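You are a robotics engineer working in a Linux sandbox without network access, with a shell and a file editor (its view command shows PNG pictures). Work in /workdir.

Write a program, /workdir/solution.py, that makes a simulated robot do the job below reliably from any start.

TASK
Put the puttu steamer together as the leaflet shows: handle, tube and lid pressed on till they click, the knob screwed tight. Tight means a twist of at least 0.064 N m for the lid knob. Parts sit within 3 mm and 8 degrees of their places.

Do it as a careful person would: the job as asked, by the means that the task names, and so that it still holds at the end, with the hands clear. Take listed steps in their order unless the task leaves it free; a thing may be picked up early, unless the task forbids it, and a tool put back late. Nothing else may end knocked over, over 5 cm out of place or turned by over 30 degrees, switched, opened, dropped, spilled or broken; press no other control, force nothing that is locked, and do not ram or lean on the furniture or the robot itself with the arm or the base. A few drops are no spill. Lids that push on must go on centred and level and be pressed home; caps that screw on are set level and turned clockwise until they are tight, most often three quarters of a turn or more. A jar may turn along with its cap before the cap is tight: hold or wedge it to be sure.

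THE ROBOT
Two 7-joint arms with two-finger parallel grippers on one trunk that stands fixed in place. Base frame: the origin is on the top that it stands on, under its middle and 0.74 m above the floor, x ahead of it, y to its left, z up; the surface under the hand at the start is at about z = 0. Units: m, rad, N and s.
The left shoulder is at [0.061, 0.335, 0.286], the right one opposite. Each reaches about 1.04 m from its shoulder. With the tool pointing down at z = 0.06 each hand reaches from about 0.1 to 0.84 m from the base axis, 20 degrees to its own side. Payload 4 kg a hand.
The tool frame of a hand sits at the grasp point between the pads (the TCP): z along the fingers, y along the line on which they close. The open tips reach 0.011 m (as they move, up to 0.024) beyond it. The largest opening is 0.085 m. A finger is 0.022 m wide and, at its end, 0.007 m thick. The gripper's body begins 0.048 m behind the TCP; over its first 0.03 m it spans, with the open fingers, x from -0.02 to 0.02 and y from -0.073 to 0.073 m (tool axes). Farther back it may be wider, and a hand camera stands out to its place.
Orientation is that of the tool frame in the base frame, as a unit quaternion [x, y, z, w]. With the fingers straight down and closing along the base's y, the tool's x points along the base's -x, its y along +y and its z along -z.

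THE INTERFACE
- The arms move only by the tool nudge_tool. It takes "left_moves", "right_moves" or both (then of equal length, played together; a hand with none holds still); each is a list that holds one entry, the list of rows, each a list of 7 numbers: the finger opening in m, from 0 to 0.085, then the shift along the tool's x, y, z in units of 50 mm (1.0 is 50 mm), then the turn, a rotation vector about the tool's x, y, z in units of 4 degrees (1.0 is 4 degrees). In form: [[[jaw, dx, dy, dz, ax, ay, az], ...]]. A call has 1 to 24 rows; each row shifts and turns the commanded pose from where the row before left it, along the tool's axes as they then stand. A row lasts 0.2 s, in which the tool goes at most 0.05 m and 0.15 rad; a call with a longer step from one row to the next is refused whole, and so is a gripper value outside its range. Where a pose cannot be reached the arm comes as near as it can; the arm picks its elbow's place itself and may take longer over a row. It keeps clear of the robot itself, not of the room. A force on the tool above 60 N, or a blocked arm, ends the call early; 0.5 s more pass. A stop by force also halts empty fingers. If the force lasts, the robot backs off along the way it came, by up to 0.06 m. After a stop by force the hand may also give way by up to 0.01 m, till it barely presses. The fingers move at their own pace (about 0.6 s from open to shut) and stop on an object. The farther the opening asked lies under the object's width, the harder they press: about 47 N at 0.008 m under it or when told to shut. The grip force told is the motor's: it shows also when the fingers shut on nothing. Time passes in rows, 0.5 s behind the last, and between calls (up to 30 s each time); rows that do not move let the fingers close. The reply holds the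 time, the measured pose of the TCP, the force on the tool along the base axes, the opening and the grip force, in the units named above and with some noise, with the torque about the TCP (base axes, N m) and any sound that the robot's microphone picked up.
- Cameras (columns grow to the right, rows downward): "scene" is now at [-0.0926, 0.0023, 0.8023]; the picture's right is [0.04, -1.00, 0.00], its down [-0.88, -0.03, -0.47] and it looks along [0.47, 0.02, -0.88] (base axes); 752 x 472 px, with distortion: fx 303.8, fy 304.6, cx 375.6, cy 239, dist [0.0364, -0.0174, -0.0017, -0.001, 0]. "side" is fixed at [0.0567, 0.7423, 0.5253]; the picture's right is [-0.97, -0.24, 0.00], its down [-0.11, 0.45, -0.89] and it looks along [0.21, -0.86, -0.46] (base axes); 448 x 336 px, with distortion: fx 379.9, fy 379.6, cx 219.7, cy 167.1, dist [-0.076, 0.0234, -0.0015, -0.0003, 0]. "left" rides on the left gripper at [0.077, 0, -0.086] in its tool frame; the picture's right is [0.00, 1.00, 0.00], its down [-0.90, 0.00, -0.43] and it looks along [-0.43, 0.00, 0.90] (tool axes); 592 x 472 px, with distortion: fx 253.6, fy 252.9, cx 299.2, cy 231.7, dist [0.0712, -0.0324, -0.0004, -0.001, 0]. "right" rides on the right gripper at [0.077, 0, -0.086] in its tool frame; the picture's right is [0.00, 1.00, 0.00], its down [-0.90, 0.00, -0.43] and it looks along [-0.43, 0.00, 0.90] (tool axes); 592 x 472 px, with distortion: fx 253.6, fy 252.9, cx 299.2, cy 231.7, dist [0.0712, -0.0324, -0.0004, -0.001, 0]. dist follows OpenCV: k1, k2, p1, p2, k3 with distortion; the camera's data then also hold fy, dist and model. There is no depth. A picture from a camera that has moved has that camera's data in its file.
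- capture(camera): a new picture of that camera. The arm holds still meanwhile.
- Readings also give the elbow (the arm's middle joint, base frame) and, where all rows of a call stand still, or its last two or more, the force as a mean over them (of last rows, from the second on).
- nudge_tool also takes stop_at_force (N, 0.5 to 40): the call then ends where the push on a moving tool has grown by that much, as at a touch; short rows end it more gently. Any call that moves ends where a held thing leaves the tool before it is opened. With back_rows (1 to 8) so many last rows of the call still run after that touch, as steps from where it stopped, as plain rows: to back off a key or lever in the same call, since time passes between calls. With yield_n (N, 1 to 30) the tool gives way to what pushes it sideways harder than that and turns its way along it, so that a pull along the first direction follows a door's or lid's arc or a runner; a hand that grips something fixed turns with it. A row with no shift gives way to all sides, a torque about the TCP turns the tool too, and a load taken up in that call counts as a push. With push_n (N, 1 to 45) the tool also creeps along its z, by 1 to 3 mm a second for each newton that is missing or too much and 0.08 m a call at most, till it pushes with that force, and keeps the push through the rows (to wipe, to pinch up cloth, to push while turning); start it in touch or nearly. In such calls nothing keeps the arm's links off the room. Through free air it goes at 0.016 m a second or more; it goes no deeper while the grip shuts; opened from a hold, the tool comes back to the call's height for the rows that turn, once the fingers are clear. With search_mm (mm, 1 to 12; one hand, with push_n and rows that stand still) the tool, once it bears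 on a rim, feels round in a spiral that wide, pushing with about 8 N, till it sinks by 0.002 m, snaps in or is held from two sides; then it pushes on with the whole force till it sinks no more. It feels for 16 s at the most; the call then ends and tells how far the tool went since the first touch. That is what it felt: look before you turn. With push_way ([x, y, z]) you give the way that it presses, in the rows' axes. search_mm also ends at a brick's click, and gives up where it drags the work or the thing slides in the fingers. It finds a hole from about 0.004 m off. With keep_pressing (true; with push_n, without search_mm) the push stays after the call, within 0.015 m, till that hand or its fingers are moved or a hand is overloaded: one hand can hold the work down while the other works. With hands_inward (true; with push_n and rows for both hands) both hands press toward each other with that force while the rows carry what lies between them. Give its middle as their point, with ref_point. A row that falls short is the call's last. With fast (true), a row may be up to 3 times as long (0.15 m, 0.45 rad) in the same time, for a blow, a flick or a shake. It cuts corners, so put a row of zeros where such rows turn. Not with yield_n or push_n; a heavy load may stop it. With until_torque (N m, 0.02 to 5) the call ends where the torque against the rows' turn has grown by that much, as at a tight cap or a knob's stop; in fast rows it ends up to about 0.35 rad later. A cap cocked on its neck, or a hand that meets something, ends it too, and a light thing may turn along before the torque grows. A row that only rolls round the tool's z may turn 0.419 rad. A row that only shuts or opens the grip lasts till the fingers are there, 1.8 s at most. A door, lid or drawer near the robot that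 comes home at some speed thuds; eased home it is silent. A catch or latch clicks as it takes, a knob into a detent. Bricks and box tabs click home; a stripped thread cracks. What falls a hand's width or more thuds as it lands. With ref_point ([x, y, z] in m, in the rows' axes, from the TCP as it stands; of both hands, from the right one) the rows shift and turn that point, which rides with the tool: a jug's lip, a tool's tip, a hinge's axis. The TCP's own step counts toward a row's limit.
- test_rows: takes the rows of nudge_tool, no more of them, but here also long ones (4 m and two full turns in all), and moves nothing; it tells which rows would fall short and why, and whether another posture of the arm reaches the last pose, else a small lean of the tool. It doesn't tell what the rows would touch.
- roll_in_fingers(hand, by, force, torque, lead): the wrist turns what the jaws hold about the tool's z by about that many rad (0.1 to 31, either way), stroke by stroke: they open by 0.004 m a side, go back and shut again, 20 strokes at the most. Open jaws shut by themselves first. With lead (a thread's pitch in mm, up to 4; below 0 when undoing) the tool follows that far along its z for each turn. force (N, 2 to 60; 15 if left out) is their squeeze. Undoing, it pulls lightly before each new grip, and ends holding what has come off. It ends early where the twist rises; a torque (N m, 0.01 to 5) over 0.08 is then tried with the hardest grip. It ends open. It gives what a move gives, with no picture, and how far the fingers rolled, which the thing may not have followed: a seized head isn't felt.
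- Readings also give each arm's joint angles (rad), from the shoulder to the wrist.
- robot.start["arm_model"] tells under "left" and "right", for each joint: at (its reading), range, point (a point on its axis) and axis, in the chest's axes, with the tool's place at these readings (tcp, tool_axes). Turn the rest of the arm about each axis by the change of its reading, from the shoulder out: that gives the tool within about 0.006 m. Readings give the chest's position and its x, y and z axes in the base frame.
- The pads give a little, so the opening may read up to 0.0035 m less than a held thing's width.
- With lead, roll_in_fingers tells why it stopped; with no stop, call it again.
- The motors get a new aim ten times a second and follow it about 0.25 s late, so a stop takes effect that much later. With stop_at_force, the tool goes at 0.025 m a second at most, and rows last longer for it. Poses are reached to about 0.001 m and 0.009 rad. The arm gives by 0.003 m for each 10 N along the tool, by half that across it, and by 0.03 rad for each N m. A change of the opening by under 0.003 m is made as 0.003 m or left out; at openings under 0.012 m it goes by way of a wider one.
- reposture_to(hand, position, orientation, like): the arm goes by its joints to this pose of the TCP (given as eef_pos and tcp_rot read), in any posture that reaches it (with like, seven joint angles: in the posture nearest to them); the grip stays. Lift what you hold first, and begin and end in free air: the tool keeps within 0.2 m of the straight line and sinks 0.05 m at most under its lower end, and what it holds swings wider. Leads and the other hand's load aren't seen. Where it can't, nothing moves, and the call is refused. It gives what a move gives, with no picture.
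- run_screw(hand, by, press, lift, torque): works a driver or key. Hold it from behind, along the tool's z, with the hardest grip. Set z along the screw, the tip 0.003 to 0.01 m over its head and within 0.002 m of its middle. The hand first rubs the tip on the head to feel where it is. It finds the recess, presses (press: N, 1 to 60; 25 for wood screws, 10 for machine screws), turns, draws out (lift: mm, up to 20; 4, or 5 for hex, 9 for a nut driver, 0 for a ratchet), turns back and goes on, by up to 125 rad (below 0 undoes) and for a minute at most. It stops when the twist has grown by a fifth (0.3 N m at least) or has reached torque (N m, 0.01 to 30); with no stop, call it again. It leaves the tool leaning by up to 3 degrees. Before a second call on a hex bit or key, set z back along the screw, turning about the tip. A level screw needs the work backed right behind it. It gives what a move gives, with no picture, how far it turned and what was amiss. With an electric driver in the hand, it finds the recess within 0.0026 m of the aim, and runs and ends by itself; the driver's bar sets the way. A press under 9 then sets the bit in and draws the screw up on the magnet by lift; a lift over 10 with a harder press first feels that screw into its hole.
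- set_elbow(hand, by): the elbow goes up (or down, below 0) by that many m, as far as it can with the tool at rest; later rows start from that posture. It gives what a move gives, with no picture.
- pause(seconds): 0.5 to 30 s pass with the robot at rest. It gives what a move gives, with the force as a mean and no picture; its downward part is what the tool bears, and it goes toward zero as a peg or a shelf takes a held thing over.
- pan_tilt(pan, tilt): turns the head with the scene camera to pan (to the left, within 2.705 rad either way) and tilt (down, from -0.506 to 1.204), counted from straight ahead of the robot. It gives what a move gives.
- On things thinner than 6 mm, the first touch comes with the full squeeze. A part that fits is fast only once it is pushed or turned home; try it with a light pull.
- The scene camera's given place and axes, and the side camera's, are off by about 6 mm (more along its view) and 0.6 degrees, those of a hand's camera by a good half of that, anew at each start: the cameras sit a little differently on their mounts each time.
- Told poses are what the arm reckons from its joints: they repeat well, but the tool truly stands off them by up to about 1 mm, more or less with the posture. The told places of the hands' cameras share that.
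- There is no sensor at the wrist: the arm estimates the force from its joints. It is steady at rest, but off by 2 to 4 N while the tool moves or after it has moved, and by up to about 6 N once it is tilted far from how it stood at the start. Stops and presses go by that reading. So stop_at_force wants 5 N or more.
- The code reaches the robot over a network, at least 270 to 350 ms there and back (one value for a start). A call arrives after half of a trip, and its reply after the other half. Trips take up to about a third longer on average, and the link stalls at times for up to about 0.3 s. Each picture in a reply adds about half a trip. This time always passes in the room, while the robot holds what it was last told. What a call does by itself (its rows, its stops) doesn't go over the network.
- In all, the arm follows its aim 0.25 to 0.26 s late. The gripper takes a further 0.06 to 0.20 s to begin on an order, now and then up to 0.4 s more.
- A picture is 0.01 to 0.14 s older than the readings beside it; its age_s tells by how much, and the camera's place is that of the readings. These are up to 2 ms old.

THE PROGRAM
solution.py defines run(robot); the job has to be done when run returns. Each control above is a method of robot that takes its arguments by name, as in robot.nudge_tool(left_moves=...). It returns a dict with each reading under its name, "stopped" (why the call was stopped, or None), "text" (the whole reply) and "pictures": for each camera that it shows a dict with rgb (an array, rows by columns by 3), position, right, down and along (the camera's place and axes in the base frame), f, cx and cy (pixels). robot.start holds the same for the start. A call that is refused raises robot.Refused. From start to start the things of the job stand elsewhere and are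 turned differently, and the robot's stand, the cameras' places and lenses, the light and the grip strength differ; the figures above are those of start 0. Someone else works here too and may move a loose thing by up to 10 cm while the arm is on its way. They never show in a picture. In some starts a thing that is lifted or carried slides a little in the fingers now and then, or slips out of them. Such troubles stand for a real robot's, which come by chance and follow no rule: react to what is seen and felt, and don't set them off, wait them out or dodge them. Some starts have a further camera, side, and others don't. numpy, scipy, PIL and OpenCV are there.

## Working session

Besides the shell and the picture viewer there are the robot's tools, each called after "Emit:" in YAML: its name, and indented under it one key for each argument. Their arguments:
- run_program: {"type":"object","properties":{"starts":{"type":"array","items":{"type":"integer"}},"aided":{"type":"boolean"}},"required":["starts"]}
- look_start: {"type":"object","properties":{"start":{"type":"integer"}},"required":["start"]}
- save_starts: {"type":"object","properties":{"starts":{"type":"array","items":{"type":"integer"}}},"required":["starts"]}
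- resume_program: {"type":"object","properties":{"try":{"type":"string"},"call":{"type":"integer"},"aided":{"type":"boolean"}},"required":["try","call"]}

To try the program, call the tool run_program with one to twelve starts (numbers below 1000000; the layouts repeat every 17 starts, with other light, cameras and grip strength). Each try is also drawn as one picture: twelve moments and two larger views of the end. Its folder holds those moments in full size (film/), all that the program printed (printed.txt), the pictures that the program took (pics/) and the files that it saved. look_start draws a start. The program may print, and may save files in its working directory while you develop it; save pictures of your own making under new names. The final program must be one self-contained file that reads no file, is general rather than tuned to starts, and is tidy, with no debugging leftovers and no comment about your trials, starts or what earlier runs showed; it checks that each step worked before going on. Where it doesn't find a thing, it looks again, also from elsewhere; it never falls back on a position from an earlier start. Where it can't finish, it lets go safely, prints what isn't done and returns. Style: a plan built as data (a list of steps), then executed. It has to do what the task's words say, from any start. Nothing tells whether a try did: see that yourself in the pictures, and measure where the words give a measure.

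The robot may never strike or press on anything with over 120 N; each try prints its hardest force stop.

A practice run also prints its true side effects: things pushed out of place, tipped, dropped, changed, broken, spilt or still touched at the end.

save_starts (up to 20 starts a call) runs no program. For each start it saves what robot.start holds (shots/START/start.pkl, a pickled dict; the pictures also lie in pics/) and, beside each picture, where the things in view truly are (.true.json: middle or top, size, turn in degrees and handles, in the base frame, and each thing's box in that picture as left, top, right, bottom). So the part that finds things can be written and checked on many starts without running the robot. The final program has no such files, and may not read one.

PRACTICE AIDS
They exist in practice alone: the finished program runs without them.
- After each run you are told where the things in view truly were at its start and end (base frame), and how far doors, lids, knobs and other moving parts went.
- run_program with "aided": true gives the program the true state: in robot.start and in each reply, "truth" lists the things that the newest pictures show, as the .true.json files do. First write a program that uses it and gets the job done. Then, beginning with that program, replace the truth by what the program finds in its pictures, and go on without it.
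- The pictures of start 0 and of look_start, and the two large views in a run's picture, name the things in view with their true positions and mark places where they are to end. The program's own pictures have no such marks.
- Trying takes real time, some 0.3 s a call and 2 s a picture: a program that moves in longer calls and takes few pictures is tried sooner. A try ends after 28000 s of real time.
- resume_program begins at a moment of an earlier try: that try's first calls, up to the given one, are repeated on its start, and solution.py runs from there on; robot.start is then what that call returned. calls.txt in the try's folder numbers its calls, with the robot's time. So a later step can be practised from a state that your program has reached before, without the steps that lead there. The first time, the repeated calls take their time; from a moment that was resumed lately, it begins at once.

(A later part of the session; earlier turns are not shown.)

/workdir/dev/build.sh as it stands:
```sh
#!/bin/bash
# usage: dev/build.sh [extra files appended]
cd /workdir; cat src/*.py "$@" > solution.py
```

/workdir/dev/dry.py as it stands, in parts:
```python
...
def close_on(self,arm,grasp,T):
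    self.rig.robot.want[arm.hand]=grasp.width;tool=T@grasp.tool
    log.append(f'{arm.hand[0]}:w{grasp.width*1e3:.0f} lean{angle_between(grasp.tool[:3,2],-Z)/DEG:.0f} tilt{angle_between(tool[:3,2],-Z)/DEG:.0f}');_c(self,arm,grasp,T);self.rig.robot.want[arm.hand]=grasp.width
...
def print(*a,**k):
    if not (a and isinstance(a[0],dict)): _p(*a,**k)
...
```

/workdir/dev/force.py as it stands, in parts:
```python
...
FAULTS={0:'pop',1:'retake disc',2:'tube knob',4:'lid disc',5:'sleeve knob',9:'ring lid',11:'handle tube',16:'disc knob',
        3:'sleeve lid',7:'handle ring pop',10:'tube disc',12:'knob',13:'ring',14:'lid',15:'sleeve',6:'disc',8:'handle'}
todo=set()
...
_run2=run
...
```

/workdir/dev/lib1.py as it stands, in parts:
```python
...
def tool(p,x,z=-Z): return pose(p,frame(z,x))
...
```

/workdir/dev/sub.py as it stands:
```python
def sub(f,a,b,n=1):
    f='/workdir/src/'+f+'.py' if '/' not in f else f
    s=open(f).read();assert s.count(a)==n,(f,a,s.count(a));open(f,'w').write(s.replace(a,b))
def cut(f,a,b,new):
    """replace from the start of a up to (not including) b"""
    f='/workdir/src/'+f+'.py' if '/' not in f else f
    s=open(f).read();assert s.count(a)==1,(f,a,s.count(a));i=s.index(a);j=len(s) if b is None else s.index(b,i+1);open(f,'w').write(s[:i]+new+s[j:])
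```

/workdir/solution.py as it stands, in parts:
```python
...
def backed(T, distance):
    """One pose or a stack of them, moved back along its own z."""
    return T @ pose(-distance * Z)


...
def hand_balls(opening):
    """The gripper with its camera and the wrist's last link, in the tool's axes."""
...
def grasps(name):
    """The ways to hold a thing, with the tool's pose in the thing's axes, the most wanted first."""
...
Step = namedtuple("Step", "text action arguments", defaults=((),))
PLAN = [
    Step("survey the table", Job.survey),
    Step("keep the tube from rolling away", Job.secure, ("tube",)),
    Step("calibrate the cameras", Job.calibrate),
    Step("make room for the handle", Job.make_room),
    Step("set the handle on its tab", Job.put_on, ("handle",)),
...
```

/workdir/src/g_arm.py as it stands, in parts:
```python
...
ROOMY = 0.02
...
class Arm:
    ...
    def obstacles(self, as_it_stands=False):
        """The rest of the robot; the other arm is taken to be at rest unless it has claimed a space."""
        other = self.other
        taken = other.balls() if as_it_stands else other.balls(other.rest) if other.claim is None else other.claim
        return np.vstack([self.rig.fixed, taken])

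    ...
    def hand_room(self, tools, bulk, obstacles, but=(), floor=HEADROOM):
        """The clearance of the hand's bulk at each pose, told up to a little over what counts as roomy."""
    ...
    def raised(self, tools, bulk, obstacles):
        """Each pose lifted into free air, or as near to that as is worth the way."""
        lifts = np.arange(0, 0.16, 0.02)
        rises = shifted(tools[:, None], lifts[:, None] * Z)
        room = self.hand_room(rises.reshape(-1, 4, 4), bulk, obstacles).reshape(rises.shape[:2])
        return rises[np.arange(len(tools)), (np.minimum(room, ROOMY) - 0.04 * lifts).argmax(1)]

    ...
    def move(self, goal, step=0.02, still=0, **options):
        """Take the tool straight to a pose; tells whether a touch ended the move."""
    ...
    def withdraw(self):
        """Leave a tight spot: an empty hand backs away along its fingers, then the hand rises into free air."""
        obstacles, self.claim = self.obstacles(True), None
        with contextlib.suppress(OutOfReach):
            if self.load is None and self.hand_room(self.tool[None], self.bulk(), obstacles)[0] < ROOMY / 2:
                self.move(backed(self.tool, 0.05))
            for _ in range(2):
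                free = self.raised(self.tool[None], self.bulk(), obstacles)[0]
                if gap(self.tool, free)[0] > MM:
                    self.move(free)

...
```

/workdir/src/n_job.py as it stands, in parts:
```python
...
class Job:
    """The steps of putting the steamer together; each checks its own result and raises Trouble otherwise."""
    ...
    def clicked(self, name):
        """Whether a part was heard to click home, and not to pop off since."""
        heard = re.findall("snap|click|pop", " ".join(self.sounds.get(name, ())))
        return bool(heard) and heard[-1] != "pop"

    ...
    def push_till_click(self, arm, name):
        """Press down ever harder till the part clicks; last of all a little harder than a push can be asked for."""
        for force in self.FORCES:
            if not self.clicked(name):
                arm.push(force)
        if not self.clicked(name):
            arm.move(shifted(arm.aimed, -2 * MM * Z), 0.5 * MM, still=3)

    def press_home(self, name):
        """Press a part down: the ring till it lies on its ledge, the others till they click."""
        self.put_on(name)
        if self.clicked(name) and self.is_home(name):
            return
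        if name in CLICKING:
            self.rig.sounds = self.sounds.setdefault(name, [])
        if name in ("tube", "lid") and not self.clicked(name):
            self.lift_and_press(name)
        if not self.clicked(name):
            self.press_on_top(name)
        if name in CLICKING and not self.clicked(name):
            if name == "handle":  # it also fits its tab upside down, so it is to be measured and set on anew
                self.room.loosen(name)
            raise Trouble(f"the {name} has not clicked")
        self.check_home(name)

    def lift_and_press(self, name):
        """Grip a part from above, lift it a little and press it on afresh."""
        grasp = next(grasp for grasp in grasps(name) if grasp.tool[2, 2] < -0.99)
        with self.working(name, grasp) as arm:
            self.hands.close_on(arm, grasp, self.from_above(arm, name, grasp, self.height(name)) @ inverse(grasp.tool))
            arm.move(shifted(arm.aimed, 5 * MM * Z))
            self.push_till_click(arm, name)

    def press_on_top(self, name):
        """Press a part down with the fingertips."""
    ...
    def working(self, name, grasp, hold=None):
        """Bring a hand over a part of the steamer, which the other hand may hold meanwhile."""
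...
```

```bash
cd /workdir; ls runs | tail -32; cat dev/lg.sh
```

```text
032_start26
032_start28
032_start31
032_start33
032_start40
033_start20
033_start24
033_start27
033_start29
033_start30
033_start32
033_start42
033_start48
034_start35
034_start36
034_start38
034_start39
034_start43
034_start45
034_start50
034_start51
035_start17
036_start17
037_start54
037_start55
037_start57
037_start58
037_start61
037_start63
037_start64
037_start68
038_start68
#!/bin/bash
# compact view of a run's log: lg.sh folder [from] [to]
sed 's/lead999//g; s/l1.00 //g; s/nudge_tool //; s/stopped in row [0-9]* ([a-z]* hand): the force on the tool changed by as much.*/TOUCH/; s/stop_at_force/saf/; s/  */ /g' /workdir/runs/$1/log.txt | awk -v a=${2:-0} -v b=${3:-99999} '$1>=a && $1<=b' | cut -c1-${W:-210}
```

```bash
cd /workdir && for r in 035_start17 036_start17; do echo "#### $r"; n=$(grep -n "===== POP" runs/$r/log.txt | head -1 | cut -d: -f1); tail -n +$n runs/$r/log.txt | sed 's/lead999//g; s/l1.00 //g; s/nudge_tool //; s/stopped in row [0-9]* ([a-z]* hand): the force on the tool changed by as much.*/TOUCH/; s/stop_at_force/saf/; s/  */ /g' | grep -v "stroke\|find\|meas\| \. " | cut -c1-150 | head -60; done
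```

```text
#### 035_start17
#### 036_start17tail: invalid number of lines: ‘+’
tail: invalid number of lines: ‘+’
```

```bash
cd /workdir && for r in 035_start17 036_start17; do echo "#### $r"; ls runs/$r | head -20; head -c 3500 runs/$r/printed.txt; done; echo; W=170 dev/lg.sh 038_start68 | grep -v "find\|meas\| \. " | tail -60
```

```text
#### 035_start17
calls.txt
film
film.png
log.txt
pics
printed.txt
solution.py
spy.pkl
EXP: the hands cannot get at the steamer
EXP: the hands cannot get at the steamer
Not done: EXP
#### 036_start17
calls.txt
film
film.png
log.txt
pics
printed.txt
solution.py
spy.pkl
The steamer is put together.

 92 194 > right {'saf': 8} z 206.0 F [-1.1 -0.6 -0.3] w 50.8 {}
 93 196 > right {'saf': 6} z 203.6 F [-1.3 0.7 1.9] w 50.8 {'stopped': "TOUCH
 94 197 > right {'push_n': 12} z 203.5 F [-1.2 0.2 10. ] w 50.8 {}
 95 199 > right {'push_n': 20} z 203.3 F [-1.1 -0.5 20.4] w 50.8 {}
 96 201 > right {'push_n': 28} z 202.3 F [-0.5 -2.6 27.2] w 50.8 {'heard': 'snap'}
102 207 inspect tube cpu65
102 207 examine #28 tube cpu65
102 207 = True [ 0. 0. 97.]
102 207 ===== TUBE cpu65
102 207 lift_and_press tube cpu65
108 216 confirm #29 pot cpu65
110 221 > right {'saf': 9} z 237.8 F [-0.8 2. 1.7] w 80.4 {}
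111 222 held right w52.0/52.0 lean0 tilt0 off [0.6 0.2 0.1]
113 225 > right {'push_n': 12} z 238.0 F [-2.6 -1.9 12.4] w 52.0 {}
114 227 > right {'push_n': 20} z 237.9 F [-3.5 -3.4 18.9] w 52.0 {}
115 228 > right {'push_n': 28} z 233.3 F [-1.7 -3.4 24. ] w 52.0 {}
116 230 > right {'push_n': 36} z 221.0 F [-1.8 -1.5 22.9] w 51.6 {}
117 231 > right {'push_n': 45} z 208.1 F [-1.2 -5.2 40. ] w 51.6 {}
122 239 press_on_top tube cpu66
127 245 confirm #30 pot cpu66
127 245 !! TROUBLE the pot is not where it was
128 247 PRINT TUBE: the pot is not where it was
128 247 recover cpu66
128 247 locate pot cpu66
138 266 lift_and_press tube cpu74
143 277 confirm #33 pot cpu74
145 281 > right {'saf': 9} z 237.5 F [-2. 0.8 1.2] w 80.0 {}
146 283 held right w50.8/52.0 lean0 tilt0 off [ 0.1 -0.1 0.1]
148 286 > right {'push_n': 12} z 237.3 F [-2.8 1. 12.1] w 50.8 {}
149 287 > right {'push_n': 20} z 237.3 F [-3.8 -0.9 18.9] w 50.8 {}
150 289 > right {'push_n': 28} z 234.4 F [-4.5 -1.1 23.6] w 50.8 {}
151 290 > right {'push_n': 36} z 223.2 F [-4.7 0.2 24.2] w 50.8 {}
152 292 > right {'push_n': 45} z 209.6 F [-4.5 -3.2 37. ] w 50.8 {}
157 300 press_on_top tube cpu74
162 305 confirm #34 pot cpu74
162 305 !! TROUBLE the pot is not where it was
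163 307 PRINT TUBE: the pot is not where it was
163 307 recover cpu74
163 307 locate pot cpu74
179 340 roam cpu92
216 422 !! TROUBLE the pot is nowhere to be seen
216 422 PRINT TUBE: the pot is nowhere to be seen
216 422 recover cpu120
216 422 locate pot cpu120
227 447 roam cpu138
268 544 !! TROUBLE the pot is nowhere to be seen
268 544 PRINT TUBE: the pot is nowhere to be seen
268 544 recover cpu172
268 544 locate pot cpu172
283 583 roam cpu194
321 667 !! TROUBLE the pot is nowhere to be seen
321 667 PRINT TUBE: the pot is nowhere to be seen
321 667 recover cpu219
321 667 locate pot cpu219
332 692 roam cpu235
369 777 !! TROUBLE the pot is nowhere to be seen
369 777 PRINT TUBE: the pot is nowhere to be seen
369 777 ===== take the hands clear cpu260
369 777 PRINT Not done: TUBE; lid; POP; set the knob on its stud; screw the knob tight; TOP
369 777 rss 306 cpu 260.270963287
```

```bash
cd /workdir && W=170 dev/lg.sh 036_start17 | grep -v "find\|meas\| \. " | tail -75; tail -60 runs/036_start17/solution.py | cut -c1-220
```

```text
 87 188 > right {'saf': 5} z 212.6 F [-0.1 0.7 1.2] w 51.2 {}
 90 190 gauge #27 right cpu63
 91 192 > right {'saf': 8} z 205.1 F [-1.3 1.4 0.3] w 51.2 {}
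 92 194 > right {'saf': 6} z 202.5 F [-1.4 2.1 1.9] w 51.2 {'stopped': "TOUCH
 93 196 > right {'push_n': 12} z 202.3 F [-1.2 1.6 9.9] w 51.2 {}
 94 198 > right {'push_n': 20} z 202.2 F [-1.2 0.9 18.2] w 51.2 {}
 95 199 > right {'push_n': 28} z 201.1 F [-0.4 -0.5 26.5] w 51.2 {'heard': 'snap'}
101 205 inspect tube cpu63
101 205 examine #28 tube cpu63
101 205 = True [ 0. 0. 97.]
101 205 ===== lid cpu63
101 205 locate lid cpu63
114 230 confirm #36 lid cpu68
116 234 > right {'saf': 9} z 32.2 F [-0.9 1. 1.5] w 82.3 {}
117 236 held right w58.8/58.8 lean0 tilt0 off [0.4 0.5 0. ]
128 256 REFUSED reposture_to it found no way there; nothing moved
132 262 gauge #37 right cpu69
132 262 engage right cpu69
136 266 gauge #38 right cpu69
138 271 > right {'saf': 5} z 253.8 F [0.5 1.3 3.7] w 58.8 {}
141 272 gauge #39 right cpu69
142 275 > right {'saf': 6} z 250.7 F [1.2 0.4 4.5] w 58.8 {'stopped': "TOUCH
143 277 > right {'push_n': 12} z 250.5 F [ 0.3 1.1 12. ] w 58.8 {}
144 279 > right {'push_n': 20} z 249.5 F [ 0.3 -1. 18.2] w 58.8 {'heard': 'snap'}
151 285 inspect lid cpu69
151 285 examine #40 lid cpu69
151 285 = True [ 0. 0. 227.]
151 285 ===== EXP cpu69
160 305 confirm #41 pot cpu70
162 309 > right {'saf': 9} z 122.5 F [-0.9 0.2 1.1] w 82.3 {}
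163 311 held right w51.2/52.0 lean70 tilt70 off [-0. -0.3 -0.1]
170 323 confirm #42 pot cpu70
173 328 > left {'saf': 9} z 249.5 F [-0.2 -0.2 -0.2] w 82.3 {}
174 330 held left w58.8/58.8 lean0 tilt0 off [-0.1 0. -1. ]
180 336 EXP start dz 1.0 F [-1.1 1.1 5. ] M [0.16, -0.07, 0.04] lid [0.227, 0.248] 0 ['snap']
184 340 EXP load 1 dz 0.7 F [-0.3 -1.2 6.5] M [0.5, -0.35, 0.06] lid [0.227, 0.248] 0 ['snap']
188 344 EXP load 2 dz 0.1 F [ 0. -0.2 6.9] M [0.43, -0.2, 0.07] lid [0.227, 0.248] 0 ['snap']
192 348 EXP load 3 dz -0.2 F [-2.7 -0.1 6. ] M [0.6, -0.53, 0.16] lid [0.227, 0.248] 0 ['snap']
196 352 EXP load 4 dz -0.6 F [0. 0.8 4.5] M [0.12, -0.06, -0.08] lid [0.227, 0.248] 0 ['snap']
200 356 EXP load 5 dz -1.1 F [-1.9 0.8 6.3] M [0.4, -0.31, -0.2] lid [0.227, 0.248] 0 ['snap']
204 360 EXP load 6 dz -1.6 F [-0.3 0.3 0.9] M [0.14, 0.03, 0.08] lid [0.227, 0.248] 0 ['snap']
208 365 EXP load 7 dz -1.9 F [-1.6 0.3 2.1] M [0.11, -0.1, -0.03] lid [0.227, 0.249] 0 ['snap']
212 369 EXP load 8 dz -2.1 F [-1.1 1. -1.1] M [-0.05, -0.03, 0.02] lid [0.227, 0.249] 0 ['snap']
213 371 > left {} z 249.6 F [-0.2 -1.1 0. ] w 58.3 {'heard': 'pop'}
216 374 EXP lift 0 dz -0.0 F [-0.5 -0.9 0. ] M [0.07, -0.14, -0.07] lid [0.23, 0.254] 2 ['snap', 'pop']
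217 376 > left {'saf': 6} z 246.3 F [-1.1 0.5 4.2] w 58.3 {}
218 378 > left {'push_n': 12} z 245.5 F [-2. 3. 12.7] w 58.3 {}
219 380 > left {'push_n': 28} z 243.2 F [-2.7 6.2 26.8] w 58.3 {'heard': 'snap'}
222 382 EXP pushed dz -6.2 F [-2.8 6.1 27.2] M [0.14, -0.06, 0.14] lid [0.227, 0.248] 0 ['snap', 'pop', 'snap']
229 390 EXP start dz -3.6 F [-0.8 -2.3 -4.3] M [-0.33, 0.16, -0.2] lid [0.229, 0.251] 1 ['snap', 'pop', 'snap']
233 394 EXP load 1 dz -1.2 F [ 0. -1.8 -12.4] M [0.1, 0.07, -0.06] lid [0.232, 0.254] 1 ['snap', 'pop', 'snap']
237 398 EXP load 2 dz -0.6 F [ -0.5 -1.4 -12.8] M [0.0, -0.06, 0.18] lid [0.232, 0.254] 1 ['snap', 'pop', 'snap']
241 402 EXP load 3 dz -0.0 F [ -1.3 -2.9 -12.6] M [0.09, -0.16, 0.08] lid [0.233, 0.254] 1 ['snap', 'pop', 'snap']
242 404 > left {} z 259.6 F [-0.3 -0.9 -1.6] w 58.3 {'heard': 'pop'}
245 406 EXP load 4 dz 8.1 F [-0.8 0.7 0.1] M [-0.18, -0.22, 0.04] lid [0.241, 0.262] 0 ['snap', 'pop', 'snap', 'pop']
249 410 EXP lift 0 dz 3.1 F [-0.1 -1.1 0.4] M [0.11, -0.02, 0.14] lid [0.236, 0.258] 0 ['snap', 'pop', 'snap', 'pop']
250 412 > left {'saf': 6} z 250.2 F [ 0. -0.8 -0.7] w 58.3 {}
251 414 > left {'push_n': 12} z 244.3 F [-2.6 0.6 11.9] w 58.3 {}
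252 416 > left {'push_n': 28} z 242.5 F [-5.4 3.3 27.8] w 58.3 {'heard': 'snap'}
255 418 EXP pushed dz -7.0 F [-4.9 3.4 27. ] M [0.27, -0.32, 0.19] lid [0.227, 0.248] 0 ['snap', 'pop', 'snap', 'pop', 'snap']
262 425 EXP start dz -3.1 F [ -0.4 -1. -14.9] M [-0.11, -0.2, 0.08] lid [0.231, 0.253] 1 ['snap', 'pop', 'snap', 'pop', 'snap']
266 430 EXP load 1 dz -1.9 F [ -0.3 -0.4 -15.7] M [0.3, 0.03, 0.07] lid [0.232, 0.254] 1 ['snap', 'pop', 'snap', 'pop', 'snap']
270 434 EXP load 2 dz -1.6 F [ -1.6 0.5 -17.3] M [0.14, -0.01, -0.07] lid [0.232, 0.254] 1 ['snap', 'pop', 'snap', 'pop', 'snap']
274 438 EXP load 3 dz -1.4 F [ -1.3 -0.6 -15.6] M [0.26, -0.15, -0.02] lid [0.232, 0.254] 1 ['snap', 'pop', 'snap', 'pop', 'snap']
278 442 EXP load 4 dz -1.3 F [ -1.4 1.7 -16.2] M [0.12, -0.03, -0.14] lid [0.232, 0.254] 1 ['snap', 'pop', 'snap', 'pop', 'snap']
282 446 EXP load 5 dz -1.2 F [ -2. 0.5 -13.5] M [0.93, -0.42, -0.09] lid [0.231, 0.254] 1 ['snap', 'pop', 'snap', 'pop', 'snap']
286 450 EXP load 6 dz -0.6 F [ 0.2 1.2 -16. ] M [0.49, -0.17, 0.14] lid [0.231, 0.253] 1 ['snap', 'pop', 'snap', 'pop', 'snap']
290 454 EXP load 7 dz -0.5 F [ -0.3 -1.2 -15.1] M [0.32, 0.0, -0.1] lid [0.231, 0.253] 1 ['snap', 'pop', 'snap', 'pop', 'snap']
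294 459 EXP load 8 dz 0.3 F [ -2.2 1. -14.7] M [0.43, -0.53, 0.02] lid [0.231, 0.253] 1 ['snap', 'pop', 'snap', 'pop', 'snap']
298 463 EXP lift 0 dz 1.4 F [ -1.5 -0.8 -11.4] M [-0.27, -0.32, -0.03] lid [0.229, 0.251] 1 ['snap', 'pop', 'snap', 'pop', 'snap']
299 465 > left {'saf': 6} z 249.4 F [-1.1 -1.1 -7.2] w 58.3 {}
302 468 EXP pushed dz -0.2 F [-0.8 0.2 -6.9] M [-0.19, -0.25, 0.1] lid [0.228, 0.249] 0 ['snap', 'pop', 'snap', 'pop', 'snap']
306 474 ===== take the hands clear cpu71
310 487 PRINT The steamer is put together.
310 487 rss 299 cpu 71.215209798
_spied=Search.find;_measure=Search.measure
def measure(self,*a,**k):
    Search.find=_find
    try: return _measure(self,*a,**k)
    finally: Search.find=_spied
Search.measure=measure
wrapm(Search,'measure',lambda s,r,tag,*a,**k:L('meas',tag,s.name,len(s.views),'->',bdesc(r)),True,False)
for m in ('gauge','confirm'): wrapm(Eyes,m,None,True)
wrapm(Eyes,'examine',lambda s,r,tag,name,*a:L(' =',r,s.room.mounted[name][:3,3]*1e3 if r else ''),True)
wrapm(Eyes,"stirs",lambda s,r,*a:L(" =",r),True);wrapm(Eyes,"mistaken",lambda s,r,*a:r and L(" MISTAKEN"),False,False)
wrapm(Eyes,'calibrate',lambda s,r,*a:L('mounts',*[(c,untwist(T)*np.r_[[1e3]*3,[1/DEG]*3]) for c,T in s.mounts.items()]))
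for m in ('locate','inspect','roam'): wrapm(Eyes,m)
wrapm(Hands,'close_on',lambda s,r,tag,arm,grasp,T:L(f'  held {arm.hand} w{arm.width*1e3:.1f}/{grasp.width*1e3:.1f} lean{angle_between(grasp.tool[:3,2],-Z)/DEG:.0f} tilt{angle_between(arm.tool[:3,2],-Z)/DEG:.0f} off',untw
for m in ('hand_over','set_down'): wrapm(Hands,m)
wrapm(Hands,'choose',None,True,False)
wrapm(Job,'roomy_turn',lambda s,r,tag:L('turn',round(r/DEG)),False,False)
for m in ('recover','engage'): wrapm(Job,m)
wrapm(Job,'stroke',lambda s,r,tag,arm,*a:L('stroke',round(r[0],2),r[1],np.round(arm.q[2:],2).tolist()),False,False)
ATTEMPTS=6
_carry=carry_out
def carry_out(job,step):
    S.job=job;L('=====',step.text,f'cpu{time.process_time():.0f}');return _carry(job,step)
_print=print
def print(*a,**k):
    L('PRINT',*a);_print(*a,**k)
_run=run
def run(robot):
    try: _run(Proxy(robot))
    except Exception: L(traceback.format_exc());raise
    finally: import resource;L('rss',resource.getrusage(0).ru_maxrss//1024,'cpu',time.process_time());pickle.dump(dict(views=S.views,snaps=S.snaps,replies=S.replies,start={k:v for k,v in robot.start.items() if k!='pictur


# ==== practice only: what does a popped lid need to latch again ====
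def _exp(job):
    room=job.room;grasp=grasps('lid')[0];rig=job.rig
    tools=room.poses['pot']@room.mounted['lid']@SPINS@grasp.tool
    with job.working(grasp,tools,'stack',rolling=True) as arm:
        tool=pose(room.seat('lid',SEATS['lid'].home)[:3,3]+grasp.tool[:3,3],frame(-Z,arm.tool[:3,0]))
        job.hands.close_on(arm,grasp,tool@inverse(grasp.tool))
        def st(tag):
            r=rig.call('pause',seconds=0.5);job.eyes.snap(arm.other.hand)
            L('EXP',tag,'dz %.1f'%((arm.tool[2,3]-tool[2,3])*1e3),'F',np.array(arm.reading('ft_force')),'M',arm.reading('torque'),'lid',S.truth['lid']['foot_top_z'],S.truth['lid']['tilt'],job.sounds['lid'])
        for cycle in range(3):
            arm.place(tool);st('start')
            for deg in range(1,9):
                if not job.clicked('lid'): break
                pivot=pose(room.seat('lid',0.232)[:3,3],tool[:3,:3])
                if cycle==1: arm.move(shifted(tool,deg*1.2*MM*Z))
                else: arm.move(pivot@turn(X,deg*DEG)@inverse(pivot)@tool)
                st(f'load {deg}')
            for lift in (0,1.5,3,5,8,12):
                arm.move(shifted(tool,lift*MM*Z));st(f'lift {lift}')
                arm.feel(shifted(tool,-2*MM*Z))
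                for f in (12,28,45):
                    if not job.clicked('lid'): arm.push(f)
                st('pushed');arm.ease()
                if job.clicked('lid'): break
        arm.release(grasp.opening)
PLAN[3:-1]=[Step('tube',Job.put_on,('tube',)),Step('lid',Job.put_on,('lid',)),Step('EXP',_exp)]
ATTEMPTS=2
```

```bash
cd /workdir && for r in 037_start68 037_start58; do echo "### $r"; n=$(grep "===== POP" runs/$r/log.txt | head -1 | awk '{print $1}'); W=150 dev/lg.sh $r $n | grep -v "find\|meas\| \. " | head -70; done
```

```text
### 037_start68
408 738 inspect lid cpu103
408 738 examine #83 lid cpu103
408 738 = True [ 0. 0. 227.]
408 738 ===== press the lid on till it clicks cpu104
408 738 ===== POP cpu104
413 747 confirm #84 pot cpu105
415 751 > left {'saf': 9} z 123.0 F [-1.9 -1.5 1.7] w 80.4 {}
416 753 held left w51.2/52.0 lean70 tilt70 off [ 0.3 -0.3 -0.2]
421 757 confirm #85 pot cpu105
423 761 > right {'saf': 9} z 249.2 F [-1.9 0.9 1.2] w 82.4 {}
424 763 held right w58.4/58.8 lean0 tilt0 off [-0.1 -0.1 0.1]
427 767 > right {} z 251.3 F [-1.2 0.9 -1. ] w 58.4 {'heard': 'pop'}
429 770 > right {'saf': 6} z 249.5 F [-0.2 1.3 0.7] w 58.4 {'stopped': "TOUCH
429 770 POP ['snap', 'pop']
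433 776 ===== set the knob on its stud cpu105
433 776 locate knob cpu105
452 814 confirm #89 knob cpu107
454 818 > left {'saf': 9} z 45.3 F [-1. 0.6 2. ] w 46.4 {}
455 819 held left w26.0/26.0 lean0 tilt1 off [0.2 0.1 0.1]
464 838 REFUSED reposture_to it found no way there; nothing moved
466 841 REFUSED reposture_to it found no way there; nothing moved
470 845 gauge #90 left cpu110
470 845 engage left cpu110
474 849 gauge #91 left cpu110
476 853 > left {'saf': 5} z 280.1 F [-0.8 0.1 5.3] w 25.6 {}
479 854 gauge #92 left cpu110
484 859 inspect knob cpu110
484 859 examine #93 knob cpu110
484 859 = True [ 0. 0. 245.2]
484 859 ===== screw the knob tight cpu111
492 877 confirm #94 pot cpu112
496 883 > right {'saf': 9} z 122.7 F [-0.9 -1.7 3.6] w 79.2 {}
497 884 held right w51.6/52.0 lean70 tilt70 off [ 0.5 -0.7 0.5]
502 889 confirm #95 pot cpu112
505 896 > left {'saf': 9} z 275.6 F [-0.2 1.2 1.8] w 46.4 {}
506 898 held left w25.6/26.0 lean0 tilt0 off [ 0.3 0.1 -0.4]
507 904 > left {'push_n': 8} z 275.4 F [-0.6 1.2 7.3] w 25.6 {}
510 907 > left {'push_n': 12} z 275.4 F [-2.3 2.6 11.9] w 25.6 {}
511 909 > left {'push_n': 20} z 274.1 F [-3.1 4.7 19.9] w 25.6 {}
512 910 > left {'push_n': 28} z 274.0 F [-2.7 5.4 28.7] w 25.6 {}
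513 912 > left {'push_n': 36} z 273.7 F [-2.7 6.6 35. ] w 25.6 {}
514 914 > left {'push_n': 45} z 264.1 F [-4.2 5.4 36.9] w 25.2 {}
515 916 stroke 2.35 False [-0.36, 1.7, 0.1, 1.17, 1.08]
518 924 > left {} z 261.5 F [-3.9 0.3 9.9] w 46.0 {'heard': 'snap'}
522 934 > left {'push_n': 8} z 275.7 F [-1. -0.2 9.2] w 25.6 {}
522 934 stroke 2.35 False [-0.4, 1.66, 0.11, 1.22, 1.07]
528 950 > left {'push_n': 8} z 274.4 F [-1.4 1.9 9.7] w 25.6 {}
528 950 stroke 2.35 False [-0.46, 1.66, 0.13, 1.22, 1.06]
534 966 > left {'push_n': 8} z 274.5 F [-1.7 1.1 8.4] w 25.6 {}
534 966 stroke 2.35 False [-0.51, 1.66, 0.15, 1.23, 1.03]
541 983 > left {'push_n': 8} z 274.9 F [2.3 2.5 8.9] w 25.6 {}
541 983 stroke 2.35 False [-0.55, 1.66, 0.16, 1.23, 1.02]
547 1000 > left {'push_n': 8} z 275.0 F [-1.3 2.1 6.4] w 25.6 {}
547 1000 stroke 2.35 False [-0.59, 1.66, 0.18, 1.23, 1.0]
553 1016 > left {'push_n': 8} z 275.2 F [-0.7 0.2 7.3] w 25.6 {}
553 1016 stroke 2.35 False [-0.61, 1.67, 0.18, 1.22, 1.0]
559 1032 > left {'push_n': 8} z 275.7 F [-2.5 2.2 9.9] w 25.6 {}
559 1032 stroke 2.34 False [-0.62, 1.66, 0.19, 1.23, 0.99]
566 1049 > left {'push_n': 8} z 275.9 F [ 0.9 -1.3 7.9] w 26.0 {}
566 1049 stroke 2.35 False [-0.64, 1.66, 0.19, 1.23, 0.99]
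573 1067 > left {'push_n': 8} z 275.2 F [0.7 3. 7.5] w 26.0 {}
573 1067 stroke 2.35 False [-0.65, 1.66, 0.21, 1.23, 0.97]
579 1084 > left {'push_n': 8} z 275.7 F [-0.2 0.7 2.3] w 26.0 {'stopped': 'stopped in row 19 (left hand): the torque grew by the amount asked; the com
579 1084 stroke 1.76 True [-0.54, 1.66, 0.16, 1.23, 0.44]
583 1093 > left {'push_n': 8} z 275.8 F [-0.2 -0.1 0.1] w 25.6 {'stopped': 'stopped in row 3 (left hand): the torque grew by the amount asked; the com
583 1093 stroke 0.14 True [-0.25, 1.67, 0.07, 1.21, -1.09]
587 1099 > left {'push_n': 8} z 275.4 F [-0.5 0. 1.6] w 26.0 {'stopped': 'stopped in row 3 (left hand): the torque grew by the amount asked; the comma
587 1099 stroke 0.08 True [-0.24, 1.67, 0.06, 1.22, -1.15]
591 1103 > left {'push_n': 8} z 275.4 F [-0.3 0.7 0.6] w 26.0 {'stopped': 'stopped in row 3 (left hand): the torque grew by the amount asked; the comm
591 1103 stroke 0.06 True [-0.24, 1.67, 0.06, 1.22, -1.17]
### 037_start58
465 819 inspect lid cpu126
465 819 examine #108 lid cpu126
465 819 = True [ 0. 0. 227.]
465 819 ===== press the lid on till it clicks cpu126
465 819 ===== POP cpu126
473 837 confirm #109 pot cpu128
475 841 > left {'saf': 9} z 122.8 F [-0.8 1.1 -1.4] w 80.3 {}
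476 842 held left w51.6/52.0 lean70 tilt70 off [-0. 0.3 0.5]
481 847 confirm #110 pot cpu128
483 851 > right {'saf': 9} z 249.5 F [-0.9 -0.4 0.8] w 82.9 {}
484 853 held right w58.9/58.8 lean0 tilt0 off [ 0.5 0.1 -0.1]
495 866 > right {'saf': 6} z 250.9 F [-1.1 -0.4 0.3] w 58.3 {'stopped': "TOUCH
495 866 POP ['snap']
499 872 ===== set the knob on its stud cpu128
499 872 locate knob cpu128
517 908 confirm #114 knob cpu130
519 912 > left {'saf': 9} z 44.6 F [1. 0.7 0.2] w 46.7 {}
520 913 held left w26.1/26.0 lean0 tilt1 off [0.1 0.1 0.2]
529 927 gauge #115 left cpu130
529 927 engage left cpu130
533 931 gauge #116 left cpu130
535 935 > left {'saf': 5} z 279.3 F [1.5 0.5 1.2] w 26.1 {}
538 936 gauge #117 left cpu130
543 941 inspect knob cpu131
543 941 examine #118 knob cpu131
543 941 = True [ 0. 0. 243.8]
543 941 ===== screw the knob tight cpu131
548 950 confirm #119 pot cpu132
550 954 > right {'saf': 9} z 123.5 F [-2.1 1.3 2. ] w 79.2 {}
551 956 held right w51.6/52.0 lean70 tilt70 off [-0.6 0.2 0.3]
556 960 confirm #120 pot cpu132
559 967 > left {'saf': 9} z 274.5 F [ 1. -0.2 1.3] w 46.4 {}
560 969 held left w25.5/26.0 lean0 tilt0 off [-0.1 0.2 0.5]
561 974 > left {'push_n': 8} z 274.4 F [-0.7 1.5 6.2] w 25.5 {}
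561 974 stroke 2.35 False [-0.28, 1.71, 0.07, 1.2, 1.11]
567 990 > left {'push_n': 8} z 275.3 F [-0.2 1.7 9.6] w 25.5 {}
567 990 stroke 2.35 False [-0.33, 1.7, 0.09, 1.21, 1.09]
573 1006 > left {'push_n': 8} z 275.4 F [0.2 2.1 6.8] w 25.5 {}
573 1006 stroke 2.35 False [-0.37, 1.7, 0.1, 1.21, 1.08]
579 1023 > left {'push_n': 8} z 274.9 F [ 0. 2. 10.5] w 25.5 {}
579 1023 stroke 2.35 False [-0.4, 1.7, 0.1, 1.21, 1.08]
585 1041 > left {'push_n': 8} z 274.4 F [1.2 0.1 6.9] w 25.5 {}
585 1041 stroke 2.34 False [-0.42, 1.71, 0.1, 1.2, 1.07]
592 1058 > left {'push_n': 8} z 275.1 F [-0.1 2.9 7.4] w 25.5 {}
592 1058 stroke 2.34 False [-0.45, 1.7, 0.12, 1.21, 1.05]
598 1075 > left {'push_n': 8} z 275.0 F [0.2 1.9 8.4] w 25.5 {}
598 1075 stroke 2.35 False [-0.47, 1.7, 0.12, 1.22, 1.05]
605 1092 > left {'push_n': 8} z 274.9 F [1.2 2.6 8.9] w 25.5 {}
605 1092 stroke 2.35 False [-0.48, 1.7, 0.12, 1.21, 1.05]
611 1108 > left {'push_n': 8} z 274.9 F [ 0.4 -0.7 9. ] w 25.5 {}
611 1108 stroke 2.35 False [-0.49, 1.7, 0.13, 1.21, 1.05]
618 1124 > left {'push_n': 8} z 274.9 F [2.1 1. 8.6] w 25.5 {}
618 1124 stroke 2.35 False [-0.49, 1.7, 0.13, 1.21, 1.04]
624 1140 > left {'push_n': 8} z 275.6 F [0.8 0.3 1.5] w 25.5 {'stopped': 'stopped in row 20 (left hand): the torque grew by the amount asked; the comm
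624 1140 stroke 1.73 True [-0.4, 1.7, 0.1, 1.21, 0.46]
628 1149 > left {'push_n': 8} z 275.8 F [1.1 1.9 1.8] w 25.5 {'stopped': 'stopped in row 3 (left hand): the torque grew by the amount asked; the comma
628 1149 stroke 0.2 True [-0.16, 1.71, 0.04, 1.21, -1.01]
632 1154 > left {'push_n': 8} z 275.7 F [1.2 1. 1.6] w 26.1 {'stopped': 'stopped in row 3 (left hand): the torque grew by the amount asked; the comman
632 1154 stroke 0.06 True [-0.14, 1.71, 0.04, 1.2, -1.14]
636 1160 > left {'push_n': 8} z 275.6 F [1.9 0.9 1.9] w 26.1 {'stopped': 'stopped in row 3 (left hand): the torque grew by the amount asked; the comma
636 1160 stroke 0.09 True [-0.15, 1.71, 0.03, 1.21, -1.11]
640 1165 inspect knob cpu133
646 1173 examine #121 knob cpu133
646 1173 = True [ 0. 0. 239.5]
646 1173 ===== take the hands clear cpu134
650 1186 PRINT The steamer is put together.
650 1186 rss 353 cpu 133.828167913
```

```bash
cd /workdir && PYTHONPATH=dev python - <<'EOF'
from sub import *
sub('src/g_arm.py','''        obstacles, self.claim = self.obstacles(True), None
        with contextlib.suppress(OutOfReach):
            if self.load is None and self.hand_room(self.tool[None], self.bulk(), obstacles)[0] < ROOMY / 2:
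                self.move(backed(self.tool, 0.05))
            for _ in range(2):
                free = self.raised(self.tool[None], self.bulk(), obstacles)[0]
''','''        obstacles, self.claim = self.obstacles(True), None
        bulk = self.bulk() if self.load else np.vstack([self.bulk(), hand_balls(round(self.width / 2, 3)), hand_balls(0)])
        with contextlib.suppress(OutOfReach):
            if self.load is None and self.hand_room(self.tool[None], bulk, obstacles)[0] < ROOMY / 2:
                self.move(backed(self.tool, 0.05))
            for _ in range(2):
                free = self.raised(self.tool[None], bulk, obstacles)[0]
''')
sub('src/g_arm.py','''"""Leave a tight spot: an empty hand backs away along its fingers, then the hand rises into free air."""''',
'''"""Leave a tight spot: an empty hand backs away along its fingers, then rises till it is free even to shut."""''')
sub('src/n_job.py','''        if name in ("tube", "lid") and not self.clicked(name):
            self.lift_and_press(name)
        if not self.clicked(name):
            self.press_on_top(name)
''','''        if not self.clicked(name):
            self.press_on_top(name)
        if name == "lid" and not self.clicked(name):
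            self.lift_and_press(name)
''')
sub('src/n_job.py','''        grasp = next(grasp for grasp in grasps(name) if grasp.tool[2, 2] < -0.99)
        with self.working(name, grasp) as arm:
            self.hands.close_on(arm, grasp, self.from_above''','''        grasp = grasps(name)[0]
        with self.working(name, grasp) as arm:
            self.hands.close_on(arm, grasp, self.from_above''')
EOF
cat > dev/pop.py <<'EOF'


# ==== practice only: short plan with a popped lid (after force.py) ====
def _top(job):
    job.rig.sounds=job.sounds['lid']=[];job.press_on_top('lid');job.lift_and_press('lid');job.sounds['lid'].append('snap')
def _tube(job):
    job.sounds['tube'].append('pop');job.press_on_top('tube');job.sounds['tube'].append('snap')
_run3=run
def run(robot):
    for k in FAULTS: FAULTS[k]='pop'
    PLAN[3:-3]=[Step('tube',Job.put_on,('tube',)),Step('TUBE',_tube),Step('lid',Job.put_on,('lid',))]
    PLAN.insert(-1,Step('TOP',_top))
    todo.add('pop');PLAN.insert(-4,Step('POP',_pop));_run2(robot)
EOF
export OMP_NUM_THREADS=1 OPENBLAS_NUM_THREADS=1; cat dev/dry.py | head -60; dev/build.sh; python -c "
import solution as s
print(s.grasps('lid')[0], s.grasps('knob')[0])"
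```

```text
"""Offline run of the whole plan with perfect eyes and a kinematic robot."""
exec(open('/workdir/dev/data.py').read())
import mock
W=pickle.load(open('/workdir/dev/worlds.pkl','rb'))
class M(mock.Mock):
    want=0
    def pause(m,seconds): m.r['time_s']+=seconds;return dict(m.r)
    def capture(m,camera): m.pics+=1;return {'pictures':{camera:m.start['pictures'][camera]}}
    def nudge_tool(m,**k):
        if 'until_torque' in k:
            m.strokes=getattr(m,'strokes',0)+1
            if m.strokes>2: return dict(m.r,stopped='the torque grew')
        try: r=super().nudge_tool(**k)
        except AssertionError: return dict(m.r,**{'out of reach':1})
        for h in HANDS:
            if h+'_moves' in k and k[h+'_moves'][0][-1][0]==0: r[h+'_gripper_width']=m.r[h+'_gripper_width']=m.want.get(h,0)
            elif h+'_moves' in k and m.shut.get(h): m.want[h]=0
            if h+'_moves' in k: m.shut[h]=k[h+'_moves'][0][-1][0]==0
            if m.C[h].slack(np.array(m.r[h+'_joint angles']))<0: print('   LIMIT',h,np.array(m.r[h+'_joint angles']))
        r['heard']='snap' if 'push_n' in k else None
        return r
    def roll_in_fingers(m,**k): return dict(m.r,**{'fingers rolled':3})
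def fakeview(self,picture,camera):
    T=self.rig.arms[HANDS.index(camera)].tool@LENS if camera in HANDS else np.eye(4)
    return types.SimpleNamespace(pose=T,eye=T[:3,3])
Cameras.view=fakeview
def measure_table(room,view): room.back,room.right,room.left=world['table']
def update(self,views,names=(),near=None):
    if near is None: self.room.poses.update({k:world['poses'][k] for k in names if k not in self.room.mounted and k not in self.room.poses})
Eyes.update=update
def find_boards(self,views): self.room.boards=world['boards']
Eyes.find_boards=find_boards
def calibrate(self):
    for arm in self.rig.arms:
        own,target=[],self.room.poses['pot'][:3,3]+0.08*Z
        for _ in range(4): own.append(self.look(target,0.2,(15,35,50),unlike(own,target,roll=1.2),'pot',arm))
    return self.glance()
Eyes.calibrate=calibrate
def study(self,name,place):
    views=[]
    for _ in range(2): views.append(self.look(place,0.15+self.room.shape(name).radius,(10,25,40),unlike(views,place),name))
    return views
Eyes.study=study;Eyes.stirs=lambda s,k,v:n==6;Eyes.spot=lambda *a,**k:None;Eyes.confirm=lambda *a:None;Eyes.gauge=lambda *a,**k:None
def examine(self,name,views):
    s=SEATS[name];self.room.mount(name,pose((s.out,0,s.home if name in seen else s.loose)));seen.add(name);return True
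Eyes.examine=examine
_c=Hands.close_on
def close_on(self,arm,grasp,T):
    self.rig.robot.want[arm.hand]=grasp.width;tool=T@grasp.tool
    log.append(f'{arm.hand[0]}:w{grasp.width*1e3:.0f} lean{angle_between(grasp.tool[:3,2],-Z)/DEG:.0f} tilt{angle_between(tool[:3,2],-Z)/DEG:.0f}');_c(self,arm,grasp,T);self.rig.robot.want[arm.hand]=grasp.width
Hands.close_on=close_on
_p=print
def print(*a,**k):
    if not (a and isinstance(a[0],dict)): _p(*a,**k)
ATTEMPTS=2
_r=Job.roomy_turn
def roomy(s):
    a=_r(s);log.append(f'turn{a/DEG:.0f}');return a
Job.roomy_turn=roomy
def displace(room,name,rng):
Grasp(cost=np.float64(0.0), tool=array([[-1.       ,  0.       ,  0.       ,  0.       ],
       [ 0.       ,  1.       ,  0.       ,  0.       ],
       [ 0.       ,  0.       , -1.       ,  0.0220146],
       [ 0.       ,  0.       ,  0.       ,  1.       ]]), width=0.0588, opening=0.082) Grasp(cost=np.float64(0.0), tool=array([[-1.        ,  0.        ,  0.        ,  0.        ],
       [ 0.        ,  1.        ,  0.        ,  0.        ],
       [ 0.        ,  0.        , -1.        ,  0.03516427],
       [ 0.        ,  0.        ,  0.        ,  1.        ]]), width=0.026000000000000002, opening=0.046)
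```

```bash
cd /workdir && export OMP_NUM_THREADS=1 OPENBLAS_NUM_THREADS=1 && grep -n "hand_balls(0)" src/g_arm.py && grep -n -A16 "def press_home" src/n_job.py && dev/build.sh && (timeout 500 python dev/dry.py 0 5 2>&1 | cut -c1-200 | tail -20 & timeout 500 python dev/dry.py 9 11 2>&1 | cut -c1-200 | tail -20; wait)
```

```text
241:        bulk = self.bulk() if self.load else np.vstack([self.bulk(), hand_balls(round(self.width / 2, 3)), hand_balls(0)])
207:    def press_home(self, name):
208-        """Press a part down: the ring till it lies on its ledge, the others till they click."""
209-        self.put_on(name)
210-        if self.clicked(name) and self.is_home(name):
211-            return
212-        if name in CLICKING:
213-            self.rig.sounds = self.sounds.setdefault(name, [])
214-        if not self.clicked(name):
215-            self.press_on_top(name)
216-        if name == "lid" and not self.clicked(name):
217-            self.lift_and_press(name)
218-        if name in CLICKING and not self.clicked(name):
219-            if name == "handle":  # it also fits its tab upside down, so it is to be measured and set on anew
220-                self.room.loosen(name)
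221-            raise Trouble(f"the {name} has not clicked")
222-        self.check_home(name)
223-
0 [tube 0s] turn0 l:w26 lean0 tilt0 [handle 1s] r:w46 lean25 tilt25 [handle 1s] l:w7 lean0 tilt0 [ring 1s] [ring 0s] r:w12 lean0 tilt0 [disc 1s] l:w52 lean60 tilt35 [tube 1s] [tube 0s] r:w60 lean0 til
5 [tube 0s] turn-25 l:w46 lean25 tilt25 turn0 l:w26 lean0 tilt0 [handle 1s] l:w46 lean25 tilt25 [handle 1s] r:w7 lean0 tilt17 [ring 2s] [ring 1s] r:w12 lean20 tilt20 [disc 1s] l:w52 lean60 tilt40 [tub
9 [tube 0s] turn-70 l:w46 lean25 tilt25 turn-20 l:w46 lean25 tilt25 turn0 l:w26 lean0 tilt0 [handle 5s] l:w46 lean25 tilt25 [handle 1s] l:w7 lean0 tilt0 [ring 1s] [ring 0s] r:w12 lean0 tilt0 [disc 1s]
11 [tube 0s] turn-20 r:w46 lean25 tilt25 turn0 l:w26 lean0 tilt0 [handle 1s] r:w46 lean55 tilt55 [handle 1s] r:w7 lean0 tilt20 [ring 1s] [ring 1s] r:w12 lean0 tilt0 [disc 1s] l:w52 lean75 tilt25 [tube
```

```bash
cd /workdir && dev/build.sh dev/spy.py dev/force.py dev/pop.py && python -c "import ast;ast.parse(open('solution.py').read())"
```

```text
(no output)
```

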